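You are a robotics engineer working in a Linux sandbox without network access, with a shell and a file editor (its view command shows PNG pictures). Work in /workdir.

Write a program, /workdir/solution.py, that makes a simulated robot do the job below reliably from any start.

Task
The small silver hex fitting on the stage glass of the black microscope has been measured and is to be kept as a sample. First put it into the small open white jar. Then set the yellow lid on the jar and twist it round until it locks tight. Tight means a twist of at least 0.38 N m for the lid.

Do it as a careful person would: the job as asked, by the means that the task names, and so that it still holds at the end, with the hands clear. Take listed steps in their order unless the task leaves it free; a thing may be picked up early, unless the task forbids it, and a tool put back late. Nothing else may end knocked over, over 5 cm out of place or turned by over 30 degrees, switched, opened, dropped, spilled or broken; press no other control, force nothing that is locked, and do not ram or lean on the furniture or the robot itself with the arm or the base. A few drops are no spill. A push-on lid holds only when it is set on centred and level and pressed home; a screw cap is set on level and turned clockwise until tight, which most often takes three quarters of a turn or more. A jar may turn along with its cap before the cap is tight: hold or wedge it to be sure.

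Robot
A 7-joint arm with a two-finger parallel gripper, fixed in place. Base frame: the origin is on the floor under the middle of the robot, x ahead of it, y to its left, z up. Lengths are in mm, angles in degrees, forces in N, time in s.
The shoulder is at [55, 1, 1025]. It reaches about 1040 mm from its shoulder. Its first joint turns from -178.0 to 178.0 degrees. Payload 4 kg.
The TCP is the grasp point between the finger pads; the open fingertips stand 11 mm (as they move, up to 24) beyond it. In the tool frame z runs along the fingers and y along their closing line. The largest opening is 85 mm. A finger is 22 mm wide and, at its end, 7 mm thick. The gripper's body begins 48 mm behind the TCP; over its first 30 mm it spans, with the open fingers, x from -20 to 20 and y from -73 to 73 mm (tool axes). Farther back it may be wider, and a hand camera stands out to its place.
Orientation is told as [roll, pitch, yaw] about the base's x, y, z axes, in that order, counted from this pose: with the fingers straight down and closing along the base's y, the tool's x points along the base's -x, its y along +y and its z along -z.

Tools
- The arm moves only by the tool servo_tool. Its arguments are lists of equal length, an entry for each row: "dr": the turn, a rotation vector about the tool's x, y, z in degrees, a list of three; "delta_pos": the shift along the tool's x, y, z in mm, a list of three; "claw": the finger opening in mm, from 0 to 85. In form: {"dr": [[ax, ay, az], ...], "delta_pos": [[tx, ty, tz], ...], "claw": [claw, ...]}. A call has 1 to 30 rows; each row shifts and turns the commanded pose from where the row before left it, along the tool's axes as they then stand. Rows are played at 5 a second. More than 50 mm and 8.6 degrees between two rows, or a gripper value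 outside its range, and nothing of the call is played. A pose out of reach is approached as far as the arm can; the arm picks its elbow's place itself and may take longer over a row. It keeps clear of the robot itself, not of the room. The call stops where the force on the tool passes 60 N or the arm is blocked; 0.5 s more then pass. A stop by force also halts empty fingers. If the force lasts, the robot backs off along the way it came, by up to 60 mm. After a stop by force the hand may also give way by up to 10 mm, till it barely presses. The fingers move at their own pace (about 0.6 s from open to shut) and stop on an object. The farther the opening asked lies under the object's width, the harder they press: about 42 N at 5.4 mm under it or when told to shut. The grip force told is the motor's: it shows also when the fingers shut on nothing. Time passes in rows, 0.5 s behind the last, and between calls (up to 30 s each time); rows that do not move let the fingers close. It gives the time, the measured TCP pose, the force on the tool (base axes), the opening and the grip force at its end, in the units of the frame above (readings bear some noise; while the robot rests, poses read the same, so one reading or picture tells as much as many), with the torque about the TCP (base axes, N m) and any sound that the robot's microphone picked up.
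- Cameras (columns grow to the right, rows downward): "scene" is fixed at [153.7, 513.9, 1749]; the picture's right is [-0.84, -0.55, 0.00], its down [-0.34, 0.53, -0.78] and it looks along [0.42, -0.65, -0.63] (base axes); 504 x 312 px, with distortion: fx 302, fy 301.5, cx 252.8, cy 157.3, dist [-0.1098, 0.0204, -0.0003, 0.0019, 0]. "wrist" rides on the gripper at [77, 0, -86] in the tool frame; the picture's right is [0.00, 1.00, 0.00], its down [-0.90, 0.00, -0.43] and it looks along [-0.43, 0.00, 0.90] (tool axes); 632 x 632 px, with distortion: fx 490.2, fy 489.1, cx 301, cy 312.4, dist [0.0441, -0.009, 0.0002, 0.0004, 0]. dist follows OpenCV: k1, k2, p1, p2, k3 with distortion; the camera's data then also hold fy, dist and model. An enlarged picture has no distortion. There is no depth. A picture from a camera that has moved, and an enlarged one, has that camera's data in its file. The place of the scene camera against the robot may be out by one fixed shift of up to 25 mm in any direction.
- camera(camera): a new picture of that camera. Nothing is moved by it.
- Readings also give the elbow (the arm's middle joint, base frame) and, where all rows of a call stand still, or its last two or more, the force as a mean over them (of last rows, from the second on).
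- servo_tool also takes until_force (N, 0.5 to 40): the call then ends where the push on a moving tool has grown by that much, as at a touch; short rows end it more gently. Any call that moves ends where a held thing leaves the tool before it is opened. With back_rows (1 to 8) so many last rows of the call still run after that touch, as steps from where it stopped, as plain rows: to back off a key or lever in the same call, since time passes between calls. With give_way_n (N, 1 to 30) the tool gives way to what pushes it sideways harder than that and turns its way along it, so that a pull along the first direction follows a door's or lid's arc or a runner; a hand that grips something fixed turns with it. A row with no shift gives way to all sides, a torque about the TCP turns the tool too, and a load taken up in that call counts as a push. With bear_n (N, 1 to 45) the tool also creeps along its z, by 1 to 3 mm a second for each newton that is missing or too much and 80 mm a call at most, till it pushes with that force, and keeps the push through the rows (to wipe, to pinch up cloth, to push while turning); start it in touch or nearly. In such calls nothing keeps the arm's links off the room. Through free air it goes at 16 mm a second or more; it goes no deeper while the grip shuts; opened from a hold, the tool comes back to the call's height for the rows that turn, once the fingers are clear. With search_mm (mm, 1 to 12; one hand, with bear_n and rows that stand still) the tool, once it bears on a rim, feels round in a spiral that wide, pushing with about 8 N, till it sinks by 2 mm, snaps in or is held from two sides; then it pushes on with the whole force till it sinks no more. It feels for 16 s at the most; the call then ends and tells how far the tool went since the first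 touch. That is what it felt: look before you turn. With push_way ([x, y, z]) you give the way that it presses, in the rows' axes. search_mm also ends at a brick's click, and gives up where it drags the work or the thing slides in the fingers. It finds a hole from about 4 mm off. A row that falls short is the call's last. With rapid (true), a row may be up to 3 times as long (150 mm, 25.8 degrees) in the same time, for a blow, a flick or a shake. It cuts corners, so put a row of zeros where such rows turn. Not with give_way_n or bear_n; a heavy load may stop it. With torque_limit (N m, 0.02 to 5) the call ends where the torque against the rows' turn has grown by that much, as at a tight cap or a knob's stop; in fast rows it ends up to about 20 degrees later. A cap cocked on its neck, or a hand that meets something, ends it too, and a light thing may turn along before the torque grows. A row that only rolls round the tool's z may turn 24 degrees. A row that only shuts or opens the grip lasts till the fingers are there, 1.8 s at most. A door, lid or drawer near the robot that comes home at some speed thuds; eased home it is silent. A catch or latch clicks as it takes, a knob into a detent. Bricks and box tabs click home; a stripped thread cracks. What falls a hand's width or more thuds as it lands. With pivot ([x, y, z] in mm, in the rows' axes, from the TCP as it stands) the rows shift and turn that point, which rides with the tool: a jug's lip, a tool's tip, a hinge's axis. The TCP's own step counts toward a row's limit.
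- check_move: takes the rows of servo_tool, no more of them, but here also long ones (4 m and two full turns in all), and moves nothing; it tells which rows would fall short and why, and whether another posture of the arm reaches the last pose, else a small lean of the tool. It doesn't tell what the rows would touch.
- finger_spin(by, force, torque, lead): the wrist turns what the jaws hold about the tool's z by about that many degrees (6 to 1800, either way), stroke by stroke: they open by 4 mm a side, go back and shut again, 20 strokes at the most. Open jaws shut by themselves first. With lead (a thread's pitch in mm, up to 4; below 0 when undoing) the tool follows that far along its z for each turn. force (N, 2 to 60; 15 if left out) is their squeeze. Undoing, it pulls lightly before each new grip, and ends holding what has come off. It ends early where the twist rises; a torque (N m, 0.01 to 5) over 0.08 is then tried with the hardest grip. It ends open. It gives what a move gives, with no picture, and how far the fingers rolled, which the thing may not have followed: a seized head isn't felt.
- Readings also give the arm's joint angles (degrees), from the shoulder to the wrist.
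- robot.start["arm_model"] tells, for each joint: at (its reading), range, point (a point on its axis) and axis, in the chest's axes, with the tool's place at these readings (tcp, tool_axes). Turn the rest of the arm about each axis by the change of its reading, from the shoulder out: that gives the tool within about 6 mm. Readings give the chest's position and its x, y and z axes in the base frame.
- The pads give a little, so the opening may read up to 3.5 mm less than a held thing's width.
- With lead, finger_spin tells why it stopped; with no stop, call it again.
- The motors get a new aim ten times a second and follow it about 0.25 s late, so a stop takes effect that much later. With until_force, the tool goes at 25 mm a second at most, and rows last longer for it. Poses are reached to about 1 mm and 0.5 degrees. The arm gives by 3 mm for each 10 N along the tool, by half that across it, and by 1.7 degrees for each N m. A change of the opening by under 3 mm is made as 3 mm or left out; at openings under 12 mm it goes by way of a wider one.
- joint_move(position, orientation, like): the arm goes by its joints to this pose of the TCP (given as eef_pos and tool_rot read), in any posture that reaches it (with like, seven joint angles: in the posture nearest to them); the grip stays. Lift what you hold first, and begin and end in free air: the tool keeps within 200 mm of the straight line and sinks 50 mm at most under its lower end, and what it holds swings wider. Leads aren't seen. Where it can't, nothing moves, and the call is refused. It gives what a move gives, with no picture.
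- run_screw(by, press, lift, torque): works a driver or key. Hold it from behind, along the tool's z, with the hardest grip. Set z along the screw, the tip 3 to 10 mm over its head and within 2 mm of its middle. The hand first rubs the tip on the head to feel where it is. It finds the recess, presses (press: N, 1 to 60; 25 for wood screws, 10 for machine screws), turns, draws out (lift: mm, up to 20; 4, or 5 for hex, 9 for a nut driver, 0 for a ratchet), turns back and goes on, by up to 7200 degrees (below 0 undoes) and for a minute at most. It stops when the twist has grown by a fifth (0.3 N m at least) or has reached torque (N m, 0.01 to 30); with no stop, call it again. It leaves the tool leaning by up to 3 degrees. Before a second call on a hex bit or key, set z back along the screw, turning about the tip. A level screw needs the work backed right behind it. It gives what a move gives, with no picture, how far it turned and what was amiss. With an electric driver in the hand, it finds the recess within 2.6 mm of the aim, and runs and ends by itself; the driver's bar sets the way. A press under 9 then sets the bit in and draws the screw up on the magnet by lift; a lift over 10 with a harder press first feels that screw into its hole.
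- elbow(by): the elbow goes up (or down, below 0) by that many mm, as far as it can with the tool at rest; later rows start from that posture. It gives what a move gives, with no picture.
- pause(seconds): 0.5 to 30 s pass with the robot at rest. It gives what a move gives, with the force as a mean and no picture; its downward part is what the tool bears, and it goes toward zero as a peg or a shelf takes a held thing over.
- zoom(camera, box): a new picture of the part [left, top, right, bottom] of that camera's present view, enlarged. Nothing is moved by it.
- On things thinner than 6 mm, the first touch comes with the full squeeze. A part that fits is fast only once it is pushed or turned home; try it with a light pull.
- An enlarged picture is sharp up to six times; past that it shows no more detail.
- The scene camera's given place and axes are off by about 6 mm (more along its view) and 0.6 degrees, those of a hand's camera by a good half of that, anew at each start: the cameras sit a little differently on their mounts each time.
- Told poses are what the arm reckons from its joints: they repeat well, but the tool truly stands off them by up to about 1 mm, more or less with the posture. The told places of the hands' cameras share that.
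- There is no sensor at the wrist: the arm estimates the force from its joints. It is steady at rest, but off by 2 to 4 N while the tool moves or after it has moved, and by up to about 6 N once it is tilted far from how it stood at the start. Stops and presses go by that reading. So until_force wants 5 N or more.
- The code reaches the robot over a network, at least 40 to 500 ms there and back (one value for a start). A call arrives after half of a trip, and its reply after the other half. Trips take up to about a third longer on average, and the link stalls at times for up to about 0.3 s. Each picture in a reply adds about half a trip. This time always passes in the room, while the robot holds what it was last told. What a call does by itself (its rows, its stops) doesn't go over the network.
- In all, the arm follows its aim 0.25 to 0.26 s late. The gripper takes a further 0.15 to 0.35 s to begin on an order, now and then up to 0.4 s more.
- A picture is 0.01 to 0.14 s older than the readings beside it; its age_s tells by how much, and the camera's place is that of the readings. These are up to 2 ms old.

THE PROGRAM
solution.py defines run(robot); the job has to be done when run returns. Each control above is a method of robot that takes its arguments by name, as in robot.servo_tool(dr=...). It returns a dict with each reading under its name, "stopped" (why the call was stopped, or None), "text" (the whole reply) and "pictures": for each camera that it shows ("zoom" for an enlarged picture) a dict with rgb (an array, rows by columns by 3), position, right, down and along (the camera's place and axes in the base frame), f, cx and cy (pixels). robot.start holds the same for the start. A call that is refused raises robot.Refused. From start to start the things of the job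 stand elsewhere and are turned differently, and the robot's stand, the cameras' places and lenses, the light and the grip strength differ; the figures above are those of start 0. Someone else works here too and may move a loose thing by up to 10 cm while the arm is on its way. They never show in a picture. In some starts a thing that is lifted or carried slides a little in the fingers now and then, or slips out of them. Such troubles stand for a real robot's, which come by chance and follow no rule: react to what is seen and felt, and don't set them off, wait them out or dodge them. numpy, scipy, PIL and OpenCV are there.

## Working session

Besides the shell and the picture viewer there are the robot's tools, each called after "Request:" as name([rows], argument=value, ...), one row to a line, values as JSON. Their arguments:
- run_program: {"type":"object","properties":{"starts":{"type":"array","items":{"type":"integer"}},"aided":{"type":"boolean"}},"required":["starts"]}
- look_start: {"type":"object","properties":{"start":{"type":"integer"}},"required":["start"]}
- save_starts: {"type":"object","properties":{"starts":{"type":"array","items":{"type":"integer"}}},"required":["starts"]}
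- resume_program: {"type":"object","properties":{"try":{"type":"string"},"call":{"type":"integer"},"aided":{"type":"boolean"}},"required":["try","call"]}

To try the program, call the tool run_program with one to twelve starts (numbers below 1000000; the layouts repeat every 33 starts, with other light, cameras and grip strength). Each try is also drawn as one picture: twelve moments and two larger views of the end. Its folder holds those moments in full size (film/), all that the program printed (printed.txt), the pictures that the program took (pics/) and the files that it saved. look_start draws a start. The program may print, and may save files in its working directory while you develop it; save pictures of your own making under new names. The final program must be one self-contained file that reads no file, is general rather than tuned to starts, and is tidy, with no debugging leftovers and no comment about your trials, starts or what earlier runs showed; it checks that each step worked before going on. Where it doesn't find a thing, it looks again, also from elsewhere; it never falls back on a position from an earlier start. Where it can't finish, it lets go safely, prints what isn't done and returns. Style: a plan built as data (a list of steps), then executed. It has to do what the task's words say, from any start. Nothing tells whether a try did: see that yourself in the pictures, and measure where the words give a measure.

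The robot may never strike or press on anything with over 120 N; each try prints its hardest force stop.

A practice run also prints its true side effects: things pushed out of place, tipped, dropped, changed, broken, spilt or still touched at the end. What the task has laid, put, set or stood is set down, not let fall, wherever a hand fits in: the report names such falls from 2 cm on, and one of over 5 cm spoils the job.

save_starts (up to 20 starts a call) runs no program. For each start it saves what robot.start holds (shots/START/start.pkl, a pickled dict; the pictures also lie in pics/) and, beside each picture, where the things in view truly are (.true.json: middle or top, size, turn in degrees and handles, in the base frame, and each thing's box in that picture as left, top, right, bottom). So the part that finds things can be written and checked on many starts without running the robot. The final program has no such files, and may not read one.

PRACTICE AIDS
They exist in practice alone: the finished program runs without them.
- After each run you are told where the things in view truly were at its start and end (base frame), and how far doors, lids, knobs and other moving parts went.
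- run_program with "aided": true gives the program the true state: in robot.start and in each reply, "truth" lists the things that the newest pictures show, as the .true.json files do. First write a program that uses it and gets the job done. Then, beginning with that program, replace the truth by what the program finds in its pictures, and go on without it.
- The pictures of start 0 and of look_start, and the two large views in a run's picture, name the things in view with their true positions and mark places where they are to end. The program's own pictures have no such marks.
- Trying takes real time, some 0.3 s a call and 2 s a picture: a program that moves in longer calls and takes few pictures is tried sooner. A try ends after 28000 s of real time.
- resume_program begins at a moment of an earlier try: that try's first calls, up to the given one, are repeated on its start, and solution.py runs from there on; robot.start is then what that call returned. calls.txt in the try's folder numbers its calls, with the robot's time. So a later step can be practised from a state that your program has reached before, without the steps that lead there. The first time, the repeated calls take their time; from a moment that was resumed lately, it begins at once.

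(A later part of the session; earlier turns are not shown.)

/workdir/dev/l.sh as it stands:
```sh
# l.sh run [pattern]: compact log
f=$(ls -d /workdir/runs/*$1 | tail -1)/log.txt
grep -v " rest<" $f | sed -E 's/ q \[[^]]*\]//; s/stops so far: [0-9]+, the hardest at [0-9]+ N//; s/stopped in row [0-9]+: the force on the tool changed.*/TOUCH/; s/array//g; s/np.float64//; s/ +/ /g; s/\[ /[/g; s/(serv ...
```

```bash
cd /workdir; sh dev/l.sh 027_start0 | sed -n '22,200p'
```

```text
23 t50 swing<go<take_jar [437.5 204.9 1220.9] h-54.9 t70.1 r-0.1 F [1.5 -1.2 -1.3] Tz -0.08 g 85.1 0.1 
24 t52 swing<go<take_jar [437. 205. 1035.4] h-55.1 t70.1 r0.2 F [1.1 -0.7 0.1] Tz -0.23 g 85.1 0.1 
26 PIC 7 take_jar<move_jar<make_room fit[668, -235, 1155]y179t0 jar[479, 144, 943]y160t0 lid[550, 220, 921]y-90t0
 find_jar [479. 142.7 972. ] [0.97, 0.8] 0.0s
27 t57 move<take_jar<move_jar [438.6 205.1 974.9] h-55.2 t70.1 r-0.2 F [0.8 0.5 0.3] Tz 0.01 g 66.0 0.1 
29 PIC 8 take_jar<move_jar<make_room fit[668, -235, 1155]y179t0 jar[479, 144, 943]y160t0 lid[550, 220, 921]y-90t0
 find_jar [478.9 142.3 972. ] [0.68, 0.79] 0.0s
30 t61 move<settle<take_jar [470.8 152.8 974.8] h-55.1 t70.1 r-0.2 F [0.4 0. 0.3] Tz -0.09 g 66.5 0.0 
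31 t63 grip<take<take_jar [470.6 153.2 975.3] h-55.5 t70.1 r0.1 F [2.1 0.2 -0.8] Tz -0.33 g 41.2 41.2 
32 t65 move<bring_jar<move_jar [474.2 118.6 978.9] h-55.4 t69.9 r0.0 F [-0.1 -1. -0.5] Tz 0.18 g 41.2 41.8 
33 t66 feel<set_jar_down<move_jar [474. 118.6 975.6] h-55.3 t69.9 r0.0 F [0.8 -1.1 2.2] Tz 0.12 g 41.2 41.6 TOUCH
34 t68 grip<release<set_jar_down [474. 118.5 975.6] h-55.3 t69.9 r0.0 F [0.8 -1.1 1.5] Tz 0.11 g 62.1 0.1 
35 t69 move<move_jar<make_room [439.1 167.8 1036.6] h-55.2 t69.5 r-0.1 F [0.9 -1. -0.1] Tz -0.17 g 62.1 0.2 
37 PIC 9 move_jar<make_room fit[668, -235, 1155]y179t0 jar[482, 109, 943]y160t0 lid[550, 220, 921]y-90t0
 find_jar [481.9 107.5 972. ] [1.02, 0.8] 0.0s
38 t73 swing<go<views [504. -26.7 1249.6] h-42.7 t64.9 r-0.2 F [0.8 0.3 -0.4] Tz -0.42 g 62.1 0.1 
39 t75 swing<go<views [598.3 -113.5 1249.3] h-42.9 t64.9 r0.0 F [0.7 -0.2 -0.6] Tz -0.21 g 62.1 0.1 
41 PIC 10 views<find_fitting<take_fitting<bottle_fitting fit[668, -235, 1155]y179t0 jar[482, 109, 943]y160t0
 find_glass (([689.4, -203.4, 0. ]), (-0.7)) [0.57, 0.6, 0.24, 0.5] 0.2s
 find_standing_fitting (([668.7, -235.5, 1140. ]), 'axis', ([0., 0.])) [0.23] 0.5s
42 t79 swing<go<take_fitting [560.5 -141.3 1201.4] h-41.3 t65.0 r0.1 F [0.6 0.2 0.1] Tz -0.04 g 85.1 0.0 
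43 t80 move<take_fitting<bottle_fitting [621.3 -193.6 1176.5] h-41.4 t64.9 r0.2 F [1.1 -1.2 -0.4] Tz -0.04 g 45.3 0.1 
45 PIC 11 take_fitting<bottle_fitting fit[668, -235, 1155]y179t0 jar[482, 109, 943]y160t0
 find_standing_fitting (([669.4, -236.7, 1140. ]), 'axis', ([0., 0.])) [0.24] 0.0s
46 t84 move<settle<take_fitting [659.8 -228. 1170.8] h-40.9 t64.9 r-0.2 F [0. -1.3 0.3] Tz 0.1 g 45.3 0.0 
47 t85 grip<take<take_fitting [660.1 -227.9 1172.6] h-40.9 t65.1 r-0.2 F [0.9 -0.2 3.4] Tz -0.06 g 20.0 42.5 
49 PIC 12 take_fitting<bottle_fitting fit[668, -233, 1155]y178t0 jar[482, 109, 943]y160t0
 find_standing_fitting (([668.8, -235.4, 1140. ]), 'axis', ([0., 0.])) [0.3] 0.1s
50 t87 move<take_fitting<bottle_fitting [659.8 -227.1 1182.7] h-40.9 t64.8 r-0.2 F [0.4 -1.1 -1.4] Tz -0.03 g 20.0 41.8 
52 PIC 13 take_fitting<bottle_fitting fit[668, -233, 1165]y178t0 jar[482, 109, 943]y160t0
 find_held_fitting (([668. , -233.9, 1152.3]), 'axis', ([0.2, -0.1])) [0.3] 0.2s
53 t89 move<bottle_fitting [606.6 -181.5 1194.7] h-40.9 t65.0 r-0.2 F [1. -0.2 -1.8] Tz -0.19 g 20.0 42.2 
54 t94 move<bottle_fitting [404.7 175.5 1024.6] h-40.9 t65.0 r-0.1 F [0.6 -0.5 -0.7] Tz 0.01 g 20.0 42.2 
56 PIC 14 bottle_fitting fit[413, 170, 1008]y178t0 jar[482, 109, 943]y160t0 lid[550, 220, 921]y-90t0
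 find_held_fitting (([412.6, 168.7, 995.1]), 'axis', ([0.2, -0.1])) [0.33] 0.2s
 find_jar [482. 107. 972.] [0.89, 0.79] 0.0s
57 t97 move<bottle_fitting [474.2 113.2 1014.3] h-41.0 t64.9 r-0.1 F [0. -0.9 -0.4] Tz 0.0 g 20.0 41.7 
59 PIC 15 bottle_fitting fit[481, 108, 997]y178t0 jar[482, 109, 943]y160t0 lid[550, 220, 921]y-90t0
 find_held_fitting (([481.6, 106.7, 983.8]), 'axis', ([0.2, -0.1])) [0.33] 0.2s
60 t99 move<settle<bottle_fitting [474. 114.3 1005.6] h-41.0 t65.4 r0.0 F [0.5 -0.2 -0.9] Tz -0.08 g 20.0 43.0 
 jar_shows True [0.74] 0.0s
61 t101 feel<bottle_fitting [474. 114.3 993.7] h-41.0 t65.3 r0.0 F [-0.4 0.5 -0.3] Tz -0.03 g 20.0 41.9 
62 t102 grip<release<bottle_fitting [474. 114.3 993.7] h-41.0 t65.3 r-0.0 F [-0.4 0.5 0.6] Tz -0.03 g 32.4 0.0 
64 PIC 16 bottle_fitting fit[514, 99, 933]y177t0 jar[514, 95, 943]y166t0 lid[550, 220, 921]y-90t0
65 t104 move<bottle_fitting [473.6 113.8 1064.5] h-41.0 t65.2 r-0.0 F [0. -0.7 -1.3] Tz 0.03 g 62.3 0.1 
66 t112 swing<go<bottle_fitting [503. 112.4 1220.3] h14.0 t0.2 r-0.2 F [0.2 -1.3 0.1] Tz -0.28 g 62.3 0.2 
67 t114 swing<go<bottle_fitting [503.1 112.6 1035. ] h14.0 t0.2 r-0.2 F [0.9 -0.5 0.1] Tz 0.07 g 62.3 0.0 
69 PIC 17 bottle_fitting fit[514, 99, 933]y177t0 jar[514, 95, 943]y166t0 lid[550, 220, 921]y-90t0
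 find_jar None [0.16, 0.1] 0.0s
 find_jar [515. 95.5 972. ] [1.24, 0.77] 0.1s
70 t117 swing<go<take_lid [509.6 201.9 1030.2] h24.2 t0.3 r0.3 F [0.6 -0.7 0.9] Tz -0.16 g 62.3 0.2 
72 PIC 18 take_lid<set_lid_on fit[514, 99, 933]y177t0 jar[514, 95, 943]y166t0 lid[550, 220, 921]y-90t0
 find_lid [551.4 219.5 921.5] [0.8, 0.67] 0.0s
73 t119 move<take_lid<set_lid_on [552.3 219.7 974.5] h24.1 t0.2 r0.2 F [-0.3 -1. 1.5] Tz -0.13 g 62.3 0.2 
74 t121 move<settle<take_lid [550.4 219.1 935.6] h24.1 t0.3 r-0.3 F [0.8 -1. 0.7] Tz -0.03 g 62.3 0.1 
75 t123 grip<take<take_lid [550.9 219.6 936.1] h24.4 t0.3 r-0.3 F [0.8 -0.9 1.5] Tz -0.08 g 47.1 41.5 
77 PIC 19 take_lid<set_lid_on fit[514, 99, 933]y177t0 jar[514, 95, 943]y166t0 lid[550, 220, 922]y-90t1
78 t126 move<take_lid<set_lid_on [550.7 219.9 1029.6] h23.9 t0.1 r0.1 F [0. -0.3 1. ] Tz -0.02 g 47.1 41.6 
80 t127 move<carry<set_lid_on [475.2 73.6 1030. ] h27.0 t0.1 r-0.1 F [-0.1 -0.8 0.3] Tz -0.09 g 47.1 41.2 
82 PIC 20 set_lid_on fit[514, 99, 933]y177t0 jar[514, 95, 943]y166t0 lid[475, 74, 1016]y-87t0 REL 107
 find_held_lid (([475.2, 74. , 1014.3]), 'axis', ([-0. , 0.3])) [0.41] 0.2s
 find_jar [514.7 95.1 972. ] [1.38, 0.8] 0.0s
83 t130 move<set_lid_on [515.4 95.8 1006.9] h27.0 t0.5 r-0.5 F [0.1 0.5 0.8] Tz -0.12 g 47.1 41.4 
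85 PIC 21 set_lid_on fit[514, 99, 933]y177t0 jar[514, 95, 943]y166t0 lid[515, 96, 993]y-87t1 REL 107
 find_held_lid (([514.6, 95.3, 991.3]), 'axis', ([0. , -0.2])) [0.41] 0.2s
86 t132 move<settle<set_lid_on [515.3 95.9 998.6] h27.0 t0.5 r-0.5 F [-0.1 -2.7 0.8] Tz -0.03 g 47.1 41.1 
87 t134 feel<set_lid_on [515.2 95.9 985. ] h27.0 t0.5 r-0.5 F [0.2 -0.2 0.8] Tz -0.18 g 47.1 41.7 TOUCH
88 t139 roll<run_lid_down [516.4 95.5 982.9] h-148.4 t0.8 r0.6 F [-2.7 -1.4 25.7] Tz -0.02 g 47.1 41.7 
89 t140 unload<release<run_lid_down [516.2 95.8 983. ] h-148.4 t0.6 r0.3 F [1.1 -0.3 12.6] Tz -0.05 g 47.1 41.8 
90 t141 unload<release<run_lid_down [516.2 95.9 983.1] h-148.4 t0.4 r0.2 F [1.5 -0.4 5.7] Tz -0.05 g 47.1 41.9 
91 t143 grip<release<run_lid_down [516.2 95.9 983.2] h-148.4 t0.4 r0.3 F [0.9 -0.9 1.4] Tz -0.04 g 62.1 0.0 
92 t148 roll<run_lid_down [514.8 95.1 981.5] h154.8 t0.3 r0.3 F [1.3 -1.4 1.1] Tz 0.02 g 62.1 0.0 
93 t149 move<settle<run_lid_down [517.2 95.6 982.1] h154.6 t0.4 r-0.2 F [0.6 -0.2 0.9] Tz 0.03 g 62.1 0.0 
94 t150 move<settle<run_lid_down [516.2 95.7 983.7] h154.6 t0.2 r0.2 F [-0.6 -1.3 1.3] Tz 0.03 g 62.1 0.0 
95 t151 grip<take<run_lid_down [516.3 95.7 983.8] h154.6 t0.2 r0.2 F [-0.4 -1.1 1.3] Tz 0.03 g 46.7 42.0 
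96 t159 roll<run_lid_down [518.9 94.1 982.8] h-118.1 t0.4 r-0.4 F [0.5 -3.2 25.2] Tz 0.18 g 46.7 41.4 
97 t160 unload<release<run_lid_down [518.4 94.3 983. ] h-118.2 t0.8 r-0.7 F [2.5 -1.2 14.4] Tz 0.09 g 46.7 41.9 
98 t161 unload<release<run_lid_down [518.2 94.7 982.9] h-118.2 t0.6 r-0.5 F [1.3 -0.9 7.9] Tz 0.09 g 46.7 41.1 
99 t162 unload<release<run_lid_down [517.1 95.1 982.9] h-118.2 t0.4 r-0.4 F [0.8 -0.3 3.2] Tz 0.03 g 46.7 41.7 
100 t163 grip<release<run_lid_down [516.7 94.8 981.8] h-118.2 t0.3 r-0.3 F [1. -0.5 1. ] Tz 0.03 g 62.1 0.0 
101 t168 roll<run_lid_down [516.8 94.9 982.1] h168.7 t0.1 r0.0 F [0.4 -0.7 0.9] Tz -0.03 g 62.1 0.0 
102 t169 move<settle<run_lid_down [519.1 94. 982.9] h168.4 t0.1 r0.0 F [-0.3 1. 0.9] Tz -0.05 g 62.1 0.0 
103 t170 grip<take<run_lid_down [518.9 94.1 982.9] h168.4 t0.1 r-0.1 F [-0.2 0.8 0.7] Tz -0.05 g 47.1 41.7 
104 t178 roll<run_lid_down [524.7 93.5 975.5] h-118.6 t1.4 r-1.2 F [1. -3.1 39.3] Tz 0.13 g 46.7 38.7 
105 t180 unload<release<run_lid_down [523.7 93.6 975.4] h-118.8 t1.2 r-1.0 F [2.1 -1.9 22.1] Tz -0.12 g 46.7 39.3 
106 t180 unload<release<run_lid_down [521.9 93.5 975.9] h-118.7 t0.9 r-0.8 F [3.9 -1.4 10.9] Tz -0.12 g 46.7 38.6 
107 t181 unload<release<run_lid_down [521.5 93.3 975.9] h-118.7 t0.6 r-0.6 F [2.2 -2. 6.4] Tz -0.17 g 46.7 38.6 
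108 t183 grip<release<run_lid_down [521.4 93.3 976. ] h-118.7 t0.6 r-0.6 F [0.9 -2.3 1.2] Tz -0.19 g 62.3 0.1 
109 t184 roll<run_lid_down [520.1 93.2 972.4] h-89.8 t0.1 r0.0 F [0. -2.5 0.9] Tz -0.09 g 62.3 0.0 
110 t185 move<settle<run_lid_down [524.3 92.9 983.9] h-90.1 t0.0 r0.0 F [0.5 -0.8 -0.3] Tz -0.25 g 62.3 0.0 
111 t186 grip<take<run_lid_down [524.6 93.1 983.8] h-90.1 t0.0 r0.0 F [0.3 0.3 0.7] Tz -0.18 g 46.7 41.6 
112 t188 roll<run_lid_down [527.1 92.5 983. ] h-113.6 t0.7 r-0.6 F [-1.3 -3.6 30.8] Tz 0.04 g 46.7 42.0 
113 t189 unload<release<run_lid_down [527.1 92.7 983.2] h-113.9 t0.6 r-0.5 F [2.4 -1.8 15.2] Tz -0.1 g 46.7 41.5 
114 t190 unload<release<run_lid_down [526.9 92.7 983.3] h-113.9 t0.6 r-0.4 F [3. -0.5 8.6] Tz -0.11 g 46.7 41.7 
115 t191 unload<release<run_lid_down [525.4 92.9 983.3] h-113.8 t0.3 r-0.1 F [1.2 -0.4 4.4] Tz -0.06 g 46.7 41.3 
116 t192 grip<release<run_lid_down [525.2 92.9 981.4] h-113.9 t0.3 r-0.1 F [0. -1.7 0.7] Tz -0.05 g 61.6 0.1 
117 t193 move<run_lid_down [524.3 92.6 1052. ] h-113.8 t0.4 r-0.2 F [0.8 -0.8 0.9] Tz 0.02 g 61.6 0.0 
118 t197 swing<go<take_jar [485.5 152.8 1220.1] h-55.6 t70.0 r0.1 F [0.3 -1.1 -0.1] Tz -0.09 g 61.6 0.0 
119 t199 swing<go<take_jar [485.7 152.8 1034.8] h-55.5 t70.3 r-0.1 F [1.6 0. 1.3] Tz -0.18 g 61.6 0.0 
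121 PIC 22 take_jar<tighten_lid fit[525, 87, 933]y35t0 jar[525, 92, 943]y25t0 lid[525, 91, 968]y-119t0 REL -144
 find_lid [523.9 91.7 968.5] [0.8, 0.66] 0.0s
122 t204 move<take_jar<tighten_lid [486.2 152.8 975.4] h-55.5 t69.8 r-0.1 F [0.1 -1.2 0.1] Tz 0.02 g 65.5 0.0 
124 PIC 23 take_jar<tighten_lid fit[525, 87, 933]y35t0 jar[525, 92, 943]y25t0 lid[525, 91, 968]y-119t0 REL -144
 find_lid [523.8 92. 968.5] [0.8, 0.55] 0.0s
125 t208 move<settle<take_jar [516. 103.4 974.8] h-55.9 t69.8 r-0.1 F [1.1 -0.9 -0.4] Tz -0.21 g 65.5 0.0 
126 t209 grip<take<take_jar [515.6 103.1 975.2] h-56.0 t69.8 r0.2 F [1.1 -0.2 -1. ] Tz -0.23 g 47.1 41.6 
127 t212 move<bring_jar<tighten_lid [615.2 36.6 979.4] h-57.4 t70.2 r0.0 F [1.1 -0.6 -1.7] Tz -0.14 g 47.1 41.3 
129 t214 press<twist<tighten_lid [615. 36.4 979.5] h-57.3 t70.1 r0.0 F [0.2 0. -1.6] Tz -0.09 g 47.1 41.6 
130 t217 feel<twist<tighten_lid [615.4 19.2 979. ] h-57.3 t69.6 r-0.4 F [0.5 0.8 -2.1] Tz -0.15 g 47.1 41.1 TOUCH
131 t219 feel<twist<tighten_lid [615.2 18.3 974.9] h-57.5 t70.2 r-0.2 F [0.5 -1.2 0.7] Tz 0.04 g 47.1 41.6 TOUCH
132 t220 press<twist<tighten_lid [614.7 17.9 975.1] h-57.1 t70.2 r-0.6 F [1.4 5.4 7.6] Tz 0.0 g 47.1 41.4 
133 t222 press<twist<tighten_lid [614.3 17.4 974.8] h-56.5 t70.1 r-0.6 F [3.8 14.1 16.9] Tz 0.05 g 47.1 41.3 
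134 t224 press<twist<tighten_lid [613.4 16.8 974.6] h-56.3 t70.3 r-1.1 F [5.8 24.2 26.2] Tz 0.24 g 47.1 41.4 
135 t225 press<twist<tighten_lid [612.4 16.5 974.4] h-56.9 t70.3 r-1.6 F [9.3 29. 29.2] Tz 0.16 g 47.1 41.7 
136 t226 press<twist<tighten_lid [612.1 16.5 974. ] h-57.1 t70.4 r-0.6 F [6.7 32.7 32.2] Tz 0.25 g 47.1 41.5 
137 t227 press<twist<tighten_lid [612.3 15.9 973.4] h-59.7 t70.1 r0.8 F [15. 31.3 31.4] Tz 0.39 g 47.6 41.9 
138 t229 press<twist<tighten_lid [613.4 16. 972.7] h-63.7 t70.2 r0.0 F [11.4 34.5 31.2] Tz 0.3 g 47.6 41.3 
139 t230 press<twist<tighten_lid [614.4 15.9 972.8] h-67.2 t70.3 r-0.1 F [13.6 35. 31. ] Tz 0.24 g 47.1 41.2 
140 t232 press<twist<tighten_lid [615.4 15.9 972.2] h-70.9 t70.1 r0.1 F [13.5 34.5 33.1] Tz 0.28 g 47.1 40.6 
141 t233 press<twist<tighten_lid [613.1 9.3 967.3] h-76.0 t70.4 r1.2 F [9.1 28.3 26.9] Tz -0.38 g 46.7 39.7 
142 t234 press<twist<tighten_lid [612.9 9.3 967.6] h-76.0 t70.1 r1.1 F [6.8 21.1 16.9] Tz -0.39 g 46.7 39.0 
143 t236 press<twist<tighten_lid [612.5 9.7 968. ] h-76.4 t69.8 r0.7 F [2. 8.3 5.1] Tz -0.22 g 46.7 38.9 
144 t238 press<twist<tighten_lid [612.1 9.8 968. ] h-75.9 t70.0 r0.4 F [1.6 1.5 1.4] Tz -0.41 g 46.7 38.8 
145 t238 move<twist<tighten_lid [613.2 28.5 971.8] h-76.1 t70.1 r0.4 F [2.3 -0.5 -0.2] Tz -0.37 g 46.7 38.9 
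146 t240 press<twist<tighten_lid [613. 28.6 972.4] h-75.5 t70.1 r0.4 F [0.8 0.2 -1.3] Tz -0.31 g 46.7 38.7 
147 t241 feel<set_jar_down<tighten_lid [613.3 28.7 968. ] h-75.5 t70.1 r0.4 F [2.3 -1.4 0.5] Tz -0.37 g 46.7 38.7 TOUCH
148 t242 grip<release<set_jar_down [613.3 28.7 967.9] h-75.5 t70.1 r0.4 F [2.1 -1.3 0.1] Tz -0.39 g 62.3 0.1 
twist [(0.08641949824554424)]
149 t245 move<take_jar<tighten_lid [599. 85.8 975.7] h-75.6 t70.0 r-0.0 F [0.7 -0.8 1. ] Tz -0.25 g 66.5 0.2 
151 PIC 24 take_jar<tighten_lid fit[615, 22, 933]y29t0 jar[615, 26, 943]y16t0 lid[615, 26, 968]y-131t0 REL -147
 find_lid [614.1 27.7 968.5] [0.79, 0.52] 0.0s
152 t247 move<take_jar<tighten_lid [598.1 86.6 1035.6] h-75.5 t69.8 r0.0 F [2.1 -0.5 0.6] Tz -0.39 g 66.5 0.0 
153 t250 move<take_jar<tighten_lid [573. 87.8 974.9] h-55.8 t70.1 r-0.2 F [1.1 -1.3 1.2] Tz -0.21 g 66.5 0.0 
155 PIC 25 take_jar<tighten_lid fit[615, 22, 933]y29t0 jar[615, 26, 943]y16t0 lid[615, 26, 968]y-131t0 REL -147
 find_lid [615.3 24.5 968.5] [0.8, 0.5] 0.0s
156 t255 move<settle<take_jar [607.9 35.7 974.5] h-55.9 t70.1 r0.2 F [0.1 -0.2 -0.3] Tz 0.06 g 66.5 0.1 
157 t256 grip<take<take_jar [607.8 35.9 974.6] h-55.9 t70.1 r0.3 F [0. -0.2 -0.5] Tz 0.04 g 46.7 41.8 
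158 t258 move<bring_jar<tighten_lid [615.2 36.1 979.6] h-57.3 t69.9 r-0.2 F [1.2 -0.9 -0.8] Tz -0.32 g 46.7 41.9 
160 t260 press<twist<tighten_lid [615.3 35.6 979.3] h-57.4 t70.0 r-0.2 F [1.3 -1.3 -0.3] Tz -0.33 g 46.7 42.0 
161 t264 feel<twist<tighten_lid [615.3 16.4 979.4] h-57.0 t69.6 r-0.5 F [0.7 0.6 -1.2] Tz -0.45 g 46.7 41.6 TOUCH
162 t265 feel<twist<tighten_lid [615.4 16.3 974.9] h-57.6 t70.1 r0.1 F [1.4 0.5 1.8] Tz -0.44 g 46.7 41.4 TOUCH
163 t266 press<twist<tighten_lid [614.8 15.1 974.4] h-57.0 t70.2 r-0.6 F [-0.4 3.2 8. ] Tz -0.3 g 46.7 42.1 
164 t268 press<twist<tighten_lid [613.9 14.8 974.5] h-56.4 t70.2 r-0.7 F [5.1 13.5 17. ] Tz -0.35 g 46.7 41.7 
165 t270 press<twist<tighten_lid [613.4 14.8 974.2] h-56.6 t70.4 r-1.1 F [7.4 24.1 28.2] Tz -0.31 g 46.7 41.6 
166 t271 press<twist<tighten_lid [613.1 14.7 974.2] h-56.8 t70.2 r-1.0 F [9.6 28.8 31.7] Tz -0.15 g 46.7 41.8 
167 t272 press<twist<tighten_lid [613.1 14.6 974.2] h-57.1 t70.0 r-0.7 F [11.5 30.8 35.8] Tz 0.04 g 46.7 40.8 
168 t274 press<twist<tighten_lid [612.9 14.4 974.2] h-59.6 t70.0 r-0.9 F [11.9 30. 35. ] Tz 0.27 g 46.7 41.6 
169 t275 press<twist<tighten_lid [613. 14.6 974.1] h-63.2 t70.0 r-0.6 F [10.1 32.8 35.3] Tz 0.61 g 46.7 42.4 
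170 t277 press<twist<tighten_lid [613.5 14.9 974.1] h-67.3 t69.9 r-0.3 F [14.2 33.3 32.6] Tz 0.57 g 46.7 41.6 
171 t278 press<twist<tighten_lid [614.3 15.1 973.9] h-71.1 t70.2 r-0.1 F [12.5 33.2 35.5] Tz 0.42 g 46.7 42.0 
172 t279 press<twist<tighten_lid [615.3 14.9 974. ] h-74.3 t70.0 r-0.3 F [15. 35. 34.] Tz 0.29 g 46.7 41.9 
173 t281 press<twist<tighten_lid [616.2 14.9 974.2] h-76.7 t69.9 r0.8 F [11.4 21.9 20.8] Tz 0.0 g 46.7 41.9 
174 t283 press<twist<tighten_lid [616.5 15.4 974.4] h-77.2 t70.2 r1.7 F [5.3 9.9 7.3] Tz -0.4 g 46.7 42.3 
175 t284 press<twist<tighten_lid [615.6 15.4 974.5] h-76.3 t69.9 r0.9 F [1.7 2.9 2.9] Tz -0.52 g 46.7 41.7 
176 t285 move<twist<tighten_lid [615.6 34.5 976.3] h-76.6 t69.9 r1.0 F [1.7 -1.1 -1.3] Tz -0.21 g 46.7 42.0 
177 t286 press<twist<tighten_lid [615.6 34.4 976. ] h-75.8 t69.9 r0.0 F [-0.2 0.1 -0.9] Tz 0.05 g 46.7 41.1 
178 t288 feel<set_jar_down<tighten_lid [615.5 34.3 974.5] h-75.8 t70.0 r0.0 F [2. 0.4 1.2] Tz -0.21 g 46.7 41.4 TOUCH
179 t289 grip<release<set_jar_down [615.4 34.3 974.5] h-75.8 t70.0 r0.0 F [1.8 0.3 0.7] Tz -0.2 g 62.8 0.1 
twist [(0.08641949824554424), np.float64(0.2546946379841663)]
180 t292 move<take_jar<tighten_lid [587.8 87.8 975.2] h-65.3 t70.1 r-0.0 F [1.4 -0.3 0. ] Tz -0.07 g 66.7 0.2 
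182 PIC 26 take_jar<tighten_lid fit[617, 22, 933]y17t0 jar[618, 26, 943]y4t0 lid[618, 26, 968]y-151t0 REL -155
 find_lid [616.8 28.2 968.5] [0.8, 0.51] 0.0s
183 t296 move<settle<take_jar [611.5 39.8 975.3] h-66.0 t70.1 r-0.0 F [0.9 -0.5 0.2] Tz -0.34 g 66.5 0.0 
184 t297 grip<take<take_jar [611.4 40.1 975.4] h-65.9 t70.1 r-0.1 F [0.7 -0.6 0.2] Tz -0.28 g 47.1 41.6 
185 t299 move<bring_jar<tighten_lid [615.2 36.8 979.1] h-57.5 t69.9 r0.0 F [0.4 -1. -0.2] Tz -0.18 g 47.1 41.4 
187 t301 press<twist<tighten_lid [615.3 36.8 979.1] h-57.7 t69.9 r0.0 F [0.6 -1.1 -0.2] Tz -0.2 g 47.1 41.6 
188 t305 feel<twist<tighten_lid [615.2 18.7 978.1] h-57.2 t69.4 r-0.1 F [0.7 0.9 -1.1] Tz -0.13 g 47.1 41.7 TOUCH
189 t306 feel<twist<tighten_lid [616.2 18.3 975.2] h-57.8 t70.1 r0.2 F [1. 0.1 -0.1] Tz -0.08 g 47.1 41.6 TOUCH
190 t308 press<twist<tighten_lid [615. 17.4 975.2] h-57.1 t69.9 r-0.5 F [2.4 5. 8.9] Tz 0.01 g 47.1 41.9 
191 t309 press<twist<tighten_lid [614.5 16.9 975. ] h-56.5 t70.1 r-1.0 F [1.9 14.6 18.7] Tz 0.15 g 46.7 41.1 
192 t311 press<twist<tighten_lid [613.9 16.6 975. ] h-56.5 t70.2 r-1.1 F [4. 23.2 29.5] Tz 0.51 g 46.7 41.6 
193 t312 press<twist<tighten_lid [613.1 16.3 975.1] h-56.6 t70.0 r-0.9 F [9.4 27.7 32.8] Tz 0.51 g 46.7 41.2 
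194 t313 press<twist<tighten_lid [612.6 16.2 974.6] h-57.2 t70.0 r-0.5 F [11.8 29.4 33.2] Tz 0.69 g 47.1 42.0 
195 t314 press<twist<tighten_lid [611.1 14.5 972.5] h-61.0 t69.8 r0.1 F [8.5 31.5 29.8] Tz 0.26 g 46.7 40.4 
196 t316 press<twist<tighten_lid [611.4 14.6 972.3] h-63.5 t69.9 r0.1 F [11.9 32.3 33. ] Tz 0.4 g 46.7 40.7 
197 t317 press<twist<tighten_lid [612.8 14.9 972. ] h-67.2 t70.0 r0.2 F [12.7 33.7 34.1] Tz 0.58 g 46.7 39.3 
198 t319 press<twist<tighten_lid [613.9 14.8 971.6] h-71.1 t70.2 r-0.0 F [13.6 32.8 33.8] Tz 0.53 g 46.7 40.4 
199 t320 press<twist<tighten_lid [615. 14.6 971.5] h-74.7 t70.1 r-0.1 F [14.9 34.2 32.4] Tz 0.41 g 46.7 40.1 
200 t322 press<twist<tighten_lid [615.5 14.9 971.6] h-76.9 t69.8 r0.7 F [10.2 23. 20.1] Tz 0.1 g 46.7 39.4 
```

```bash
cd /workdir && for r in 012 013 014 015 017 018; do echo "## $r"; sed -n '/^def run/,$p' runs/${r}_start0/solution.py | cut -c1-220; grep -h "^#" runs/${r}_start0/log.txt | sed -E 's/jar \[[^]]*\]/jar/; s/lid \[[^]]*\]/lid/; s/ +/ /g' | cut -c1-90 | head -40 | paste -sd'|' | cut -c1-1500; done
```

```text
## 012
def run(robot):
    a,jm,tr=setup(robot); a.claw=0
    def turn(d,n,**kw): return a.note(robot.servo_tool(dr=[[0,0,d/n]]*n,delta_pos=[[0,0,0]]*n,claw=[0]*n,**kw))
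    turn(0,4,bear_n=45)
    for i in range(9):
        turn(8,4,bear_n=45); a.note(robot.pause(seconds=1)); tr()
    a.grip(60); a.note(robot.pause(seconds=1)); tr()
    a.look('w1')

## 013
def run(robot):
    a,jm,tr=setup(robot); a.claw=0
    def turn(d,n,claw=0,**kw):
        y0=a.last['tool_rot'][2]; T0=a.last['ft_torque'][2]
        r=a.last=robot.servo_tool(dr=[[0,0,d/n]]*n,delta_pos=[[0,0,0]]*n,claw=[claw]*n,**kw)
        print(d,n,kw,'turned %.1f'%((y0-r['tool_rot'][2]+180)%360-180),'z',r['eef_pos'][2],'F',r['wrist_force'][2],'Tz',T0,r['ft_torque'][2],'gap',r['finger_gap'],r['stopped'],[l for l in r['text'].split('\n') if 'torque
        return r
    def rel():
        r=robot.camera(camera='scene'); j=truth(r,'yellow-lidded specimen jar'); l=truth(r,'lid')
        if j and l: print('   jar',j['centre'],j['yaw'],'lid',l['yaw'],'rel',(l['yaw']-j['yaw']+180)%360-180); return np.array(l['centre'])
    c=rel(); a.grip(62)
    for lim in (.3,.2,.15,.1,.05):
        for i in range(3):
            turn(-30,4,62); turn(30,4,62,torque_limit=lim)
    for N in (20,35,45):
        for lim in (.5,.4,.3,.2):
            a.grip(62); c=rel(); a.go([c[0],c[1],983],tool(0,0)); a.grip(0)
            turn(0,3,bear_n=N); turn(30,4,bear_n=N,torque_limit=lim)
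    rel(); a.grip(62)

## 014
def run(robot):
    a,jm,tr=setup(robot); a.claw=0
    def turn(d,n,claw=0,dz=0,**kw):
        r=a.last=robot.servo_tool(dr=[[0,0,d/n]]*n,delta_pos=[[0,0,dz/n]]*n,claw=[claw]*n,**kw); return r
    def rel():
        r=robot.camera(camera='scene'); j=truth(r,'yellow-lidded specimen jar'); l=truth(r,'lid')
        if j and l: print('#   jar',j['centre'],j['yaw'],'lid',l['yaw'],'rel',(l['yaw']-j['yaw']+180)%360-180); return np.array(l['centre'])
    def unload():
        F=a.last['wrist_force'][2]
        if F>4: turn(0,2,dz=-0.3*F)
    unload(); c=rel(); a.grip(62)
    for N in (0,20,40):
        a.go([c[0],c[1],982],tool(0,0)); a.go([c[0],c[1],982],tool(0,0))
        if N: a.grip(0)
        lim=0.13+N*0.007; hist=[]
        for i in range(30):
            if N: turn(0,7,bear_n=N)
            F=a.last['wrist_force'][2]
            r=turn(24,4,0 if N else 62,torque_limit=lim,**({'bear_n':N} if N else {})); hit=bool(r['stopped'])
            hist.append((round(lim,2),int(hit),round(F),round(r['ft_torque'][2],2),round(r['eef_pos'][2]))); lim=max(0.03,lim+(0.03 if hit else -0.03))
            unload(); a.claw=0 if N else 62
            a.go([c[0],c[1],a.p[2]],tool(0,0))
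            if N and a.p[2]<979.5: a.grip(62); a.go([c[0],c[1],982],tool(0,0)); a.grip(0)
        print('#',N,'mean',np.mean([h[0] for h in hist[4:]]),hist); rel(); a.grip(62)
    a.go([c[0],c[1],982],tool(0,0)); a.grip(0); turn(0,7,bear_n=30)
    for d in (3,3,3,3,-3,-3,-3,-3,-3,-3,-3,-3,3,3,3,3):
        r=robot.servo_tool(dr=[[0,0,0]],delta_pos=[[0,d,0]],claw=[0],bear_n=30); a.last=r; print('# drag',d,r['eef_pos'],r['wrist_force'])
    unload(); a.grip(62); rel()
# jar 112.0 lid 121.0 rel 9.0|# 0 mean 0.10346153846153847 [(0.13, 0, 0, -0.07, 982), (0.1, 0, 1, -0.1, 982), (0.07, 1, |# jar 112.0 lid 121.0 rel 9.0|# 20 mean 0.15807692307692306 [(0.27, 0, 20, 0.03, 982), (0.24, 0, 20, 0.11, 982), (0.21, |# jar 112.0 lid 121.0 rel 9.0|# 40 mean 0.3326923076923076 [(0.41, 1, 39, 0.0, 982), (0.44, 0, 40, 0.17, 981), (0.41, 0,|# jar -151.0 lid -145.0 rel 6.0|# drag 3 [472.7, 154.9, 938.6] [-0.1, 2.2, 7.0]|# drag 3 [472.7, 154.7, 938.6] [-3.0, 4.7, 17.6]|# drag 3 [472.7, 154.6, 938.5] [-4.6, 9.4, 26.2]|# drag 3 [472.7, 154.4, 938.5] [-5.5, 12.6, 27.9]|# drag -3 [472.7, 154.5, 938.5] [-5.6, 9.2, 29.9]|# drag -3 [472.7, 154.5, 938.5] [-6.5, 3.9, 31.5]|# drag -3 [472.7, 154.6, 938.5] [-7.6, -0.2, 31.5]|# drag -3 [472.7, 154.7, 938.5] [-6.2, -4.2, 30.0]|# drag -3 [472.7, 154.9, 938.5] [-7.9, -8.0, 30.8]|# drag -3 [472.7, 155.0, 938.5] [-6.8, -12.2, 30.9]|# drag -3 [473.4, 156.9, 938.2] [-7.1, -15.8, 30.3]|# drag -3 [474.3, 159.6, 938.3] [-4.5, -15.4, 33.2]|# drag 3 [474.5, 159.8, 938.2] [-3.9, -10.7, 29.1]|# drag 3 [474.4, 159.7, 938.3] [-2.2, -6.4, 28.2]|# drag 3 [474.4, 159.6, 938.3] [-3.9, -2.2, 29.8]|# drag 3 [474.4, 159.5, 938.3] [-2.4, 1.9, 29.1]|# jar -151.0 lid -145.0 rel 6.0
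## 015
def run(robot):
    a,jm,tr=setup(robot); a.claw=0
    def turn(d,n,dz=0,**kw):
        r=a.last=robot.servo_tool(dr=[[0,0,d/n]]*n,delta_pos=[[0,0,dz/n]]*n,claw=[a.claw]*n,**kw); return r
    def rel():
        r=robot.camera(camera='scene'); j=truth(r,'yellow-lidded specimen jar'); l=truth(r,'lid')
        if j and l: print('#   jar',j['centre'],j['yaw'],j['tilt'],'lid',l['yaw'],'rel',(l['yaw']-j['yaw']+180)%360-180); return np.array(l['centre'])
    def unload():
        F=a.last['wrist_force'][2]
        if F>4: turn(0,2,dz=-0.3*F)
    unload(); c=rel(); a.grip(62)
    a.go([c[0],c[1],982],tool(0,0)); a.go([c[0],c[1],982],tool(0,0)); a.grip(0); turn(0,7,bear_n=25)
    for d in (4,4,4,-4,-4,-4,-4,-4,-4,4,4,4,4):
        r=robot.servo_tool(dr=[[0,0,0]],delta_pos=[[0,d,0]],claw=[0],bear_n=25); a.last=r; print('# drag',d,r['eef_pos'],r['wrist_force'],r['ft_torque'])
    unload(); a.grip(62); c=rel()
    a.go([c[0],c[1],1015],tool(0,0)); a.grip(30); a.go([c[0],c[1],1005],tool(0,0)); a.go([c[0],c[1],1005],tool(0,0))
    a.go([c[0],c[1],990],tool(0,0),step=2,until_force=6); print('# touch',a.last['eef_pos'],a.last['wrist_force'])
    for N in (30,45,55):
        for i in range(3):
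            r=turn(0,3,dz=0.3*(N-a.last['wrist_force'][2])); print('# load',r['eef_pos'],r['wrist_force'],r['finger_gap'],r['stopped'])
        r=turn(24,4); print('# turn',r['eef_pos'],r['tool_rot'],r['wrist_force'],r['ft_torque'],r['finger_gap'],r['stopped']); rel()
    unload(); a.go(a.p+[0,0,30]); rel()
# jar 112.0 0 lid 121.0 rel 9.0|# drag 4 [472.4, 155.2, 981.7] [-3.5, 2.5, 25.5] [0.03, -0.03, -0.12]|# drag 4 [472.6, 153.5, 981.8] [-2.4, 6.5, 23.8] [0.02, -0.07, -0.06]|# drag 4 [473.4, 149.3, 981.8] [-2.0, 6.2, 23.8] [0.08, -0.15, -0.13]|# drag -4 [473.4, 149.6, 981.7] [-1.4, 1.6, 26.1] [-0.06, -0.09, -0.09]|# drag -4 [473.6, 150.2, 981.6] [-0.7, -4.5, 26.1] [0.0, -0.04, -0.1]|# drag -4 [474.0, 153.0, 981.7] [-1.4, -6.4, 25.7] [0.02, -0.23, -0.05]|# drag -4 [474.1, 156.5, 981.5] [-1.4, -7.1, 23.7] [-0.11, -0.33, 0.04]|# drag -4 [474.5, 160.3, 981.6] [-1.6, -6.6, 25.2] [-0.23, -0.15, 0.04]|# drag -4 [474.4, 165.3, 981.6] [0.9, -5.7, 24.6] [-0.18, 0.06, 0.0]|# drag 4 [474.4, 165.0, 981.6] [-0.1, -1.0, 24.3] [0.09, -0.02, -0.02]|# drag 4 [474.5, 164.1, 981.9] [0.5, 3.0, 23.6] [0.36, -0.05, -0.05]|# drag 4 [474.1, 161.0, 981.8] [0.9, 6.3, 25.6] [0.13, 0.08, -0.16]|# drag 4 [474.0, 157.5, 981.8] [1.1, 6.1, 25.3] [0.22, 0.26, -0.23]|# jar 112.0 0 lid 121.0 rel 9.0|# touch [472.9, 153.2, 999.6] [-0.8, -1.7, 2.2]|# load [473.3, 153.2, 999.1] [-2.8, -2.1, 15.6] 30.4 None|# load [473.5, 152.9, 998.8] [-3.0, -1.9, 22.9] 30.8 None|# load [473.9, 152.8, 998.7] [-3.6, -2.2, 26.4] 30.8 None|# turn [475.4, 153.5, 998.8] [-0.8, 0.5, 156.3] [-1.7, -1.7, 24.1] [-0.13, -0.13, 0.05] 30|# jar 89.0 0 lid 97.0 rel 8.0|# load [475.5, 153.7, 998.8] [-2.0, -1.7, 36.6] 29.7 None|# load [475.8, 153.8, 998.8] [-3.1, -2.4, 41.4] 29.7 None|# load [476.3, 153.8, 998.5] [-3.3, -2.6, 43.1] 29.7 None|#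 turn
## 017
def run(robot):
    a,jm,tr=setup(robot); a.claw=0; turn,rel,unload=extra(a,robot)
    unload(); c=rel(); a.grip(62)
    a.go([c[0],c[1],982],tool(0,0)); a.go([c[0],c[1],982],tool(0,0))
    a.note(robot.finger_spin(by=180,force=40,torque=0.5,lead=4)); c=rel()
    a.go([c[0],c[1],982],tool(0,0))
    a.note(robot.finger_spin(by=120,force=60,torque=0.5)); c=rel()
    a.go([c[0],c[1],1040],tool(0,0)); rel()
# jar 157.0 1 lid -165.0 rel 38.0|# jar -24.0 0 lid 15.0 rel 39.0|# jar -144.0 0 lid -105.0 rel 39.0|# jar -144.0 0 lid -105.0 rel 39.0
## 018
def run(robot):
    a,jm,tr=setup(robot); a.claw=0; turn,rel,unload=extra(a,robot)
    unload(); c=rel(); a.grip(62)
    a.go([c[0],c[1],1060],tool(0,0)); a.go([c[0],c[1],1060],tool(-90,0)); R=tool(-90,40)
    g=np.array([c[0],c[1],969])-R[:,2]*8
    a.go(g-R[:,2]*50,R); a.go(g,R); a.go(g,R); a.grip(0); a.look('w0'); rel()
    a.go(g+[0,0,10],R); a.go([640,60,g[2]+10],R)
    for dz in (30,20,10,5,1):
        a.go([640,25,g[2]+dz],R); a.go([640,25,g[2]+dz],R); a.go([640,-20,g[2]+dz],R,step=2,until_force=6)
        print('# dz',dz,a.p,a.last['wrist_force']); rel()
        if dz in(1,): a.look('w1')
        a.go([640,25,g[2]+dz],R)
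    a.go([640,60,g[2]+10],R); a.go(g+[0,0,10],R); a.go(g,R); a.grip(62)
# jar 112.0 0 lid 121.0 rel 9.0|# dz 30 [ 639.7 20.8 1004.1] [1.7, 1.5, 0.0]|# dz 20 [640.2 21.5 994.4] [1.8, 0.3, -2.2]|# dz 10 [640. 17.9 984.2] [1.3, 1.3, -1.1]|# dz 5 [639.9 16.3 979.2] [0.5, 1.3, -0.8]|# dz 1 [639.7 15.8 975.4] [2.8, 1.4, 1.5]
```

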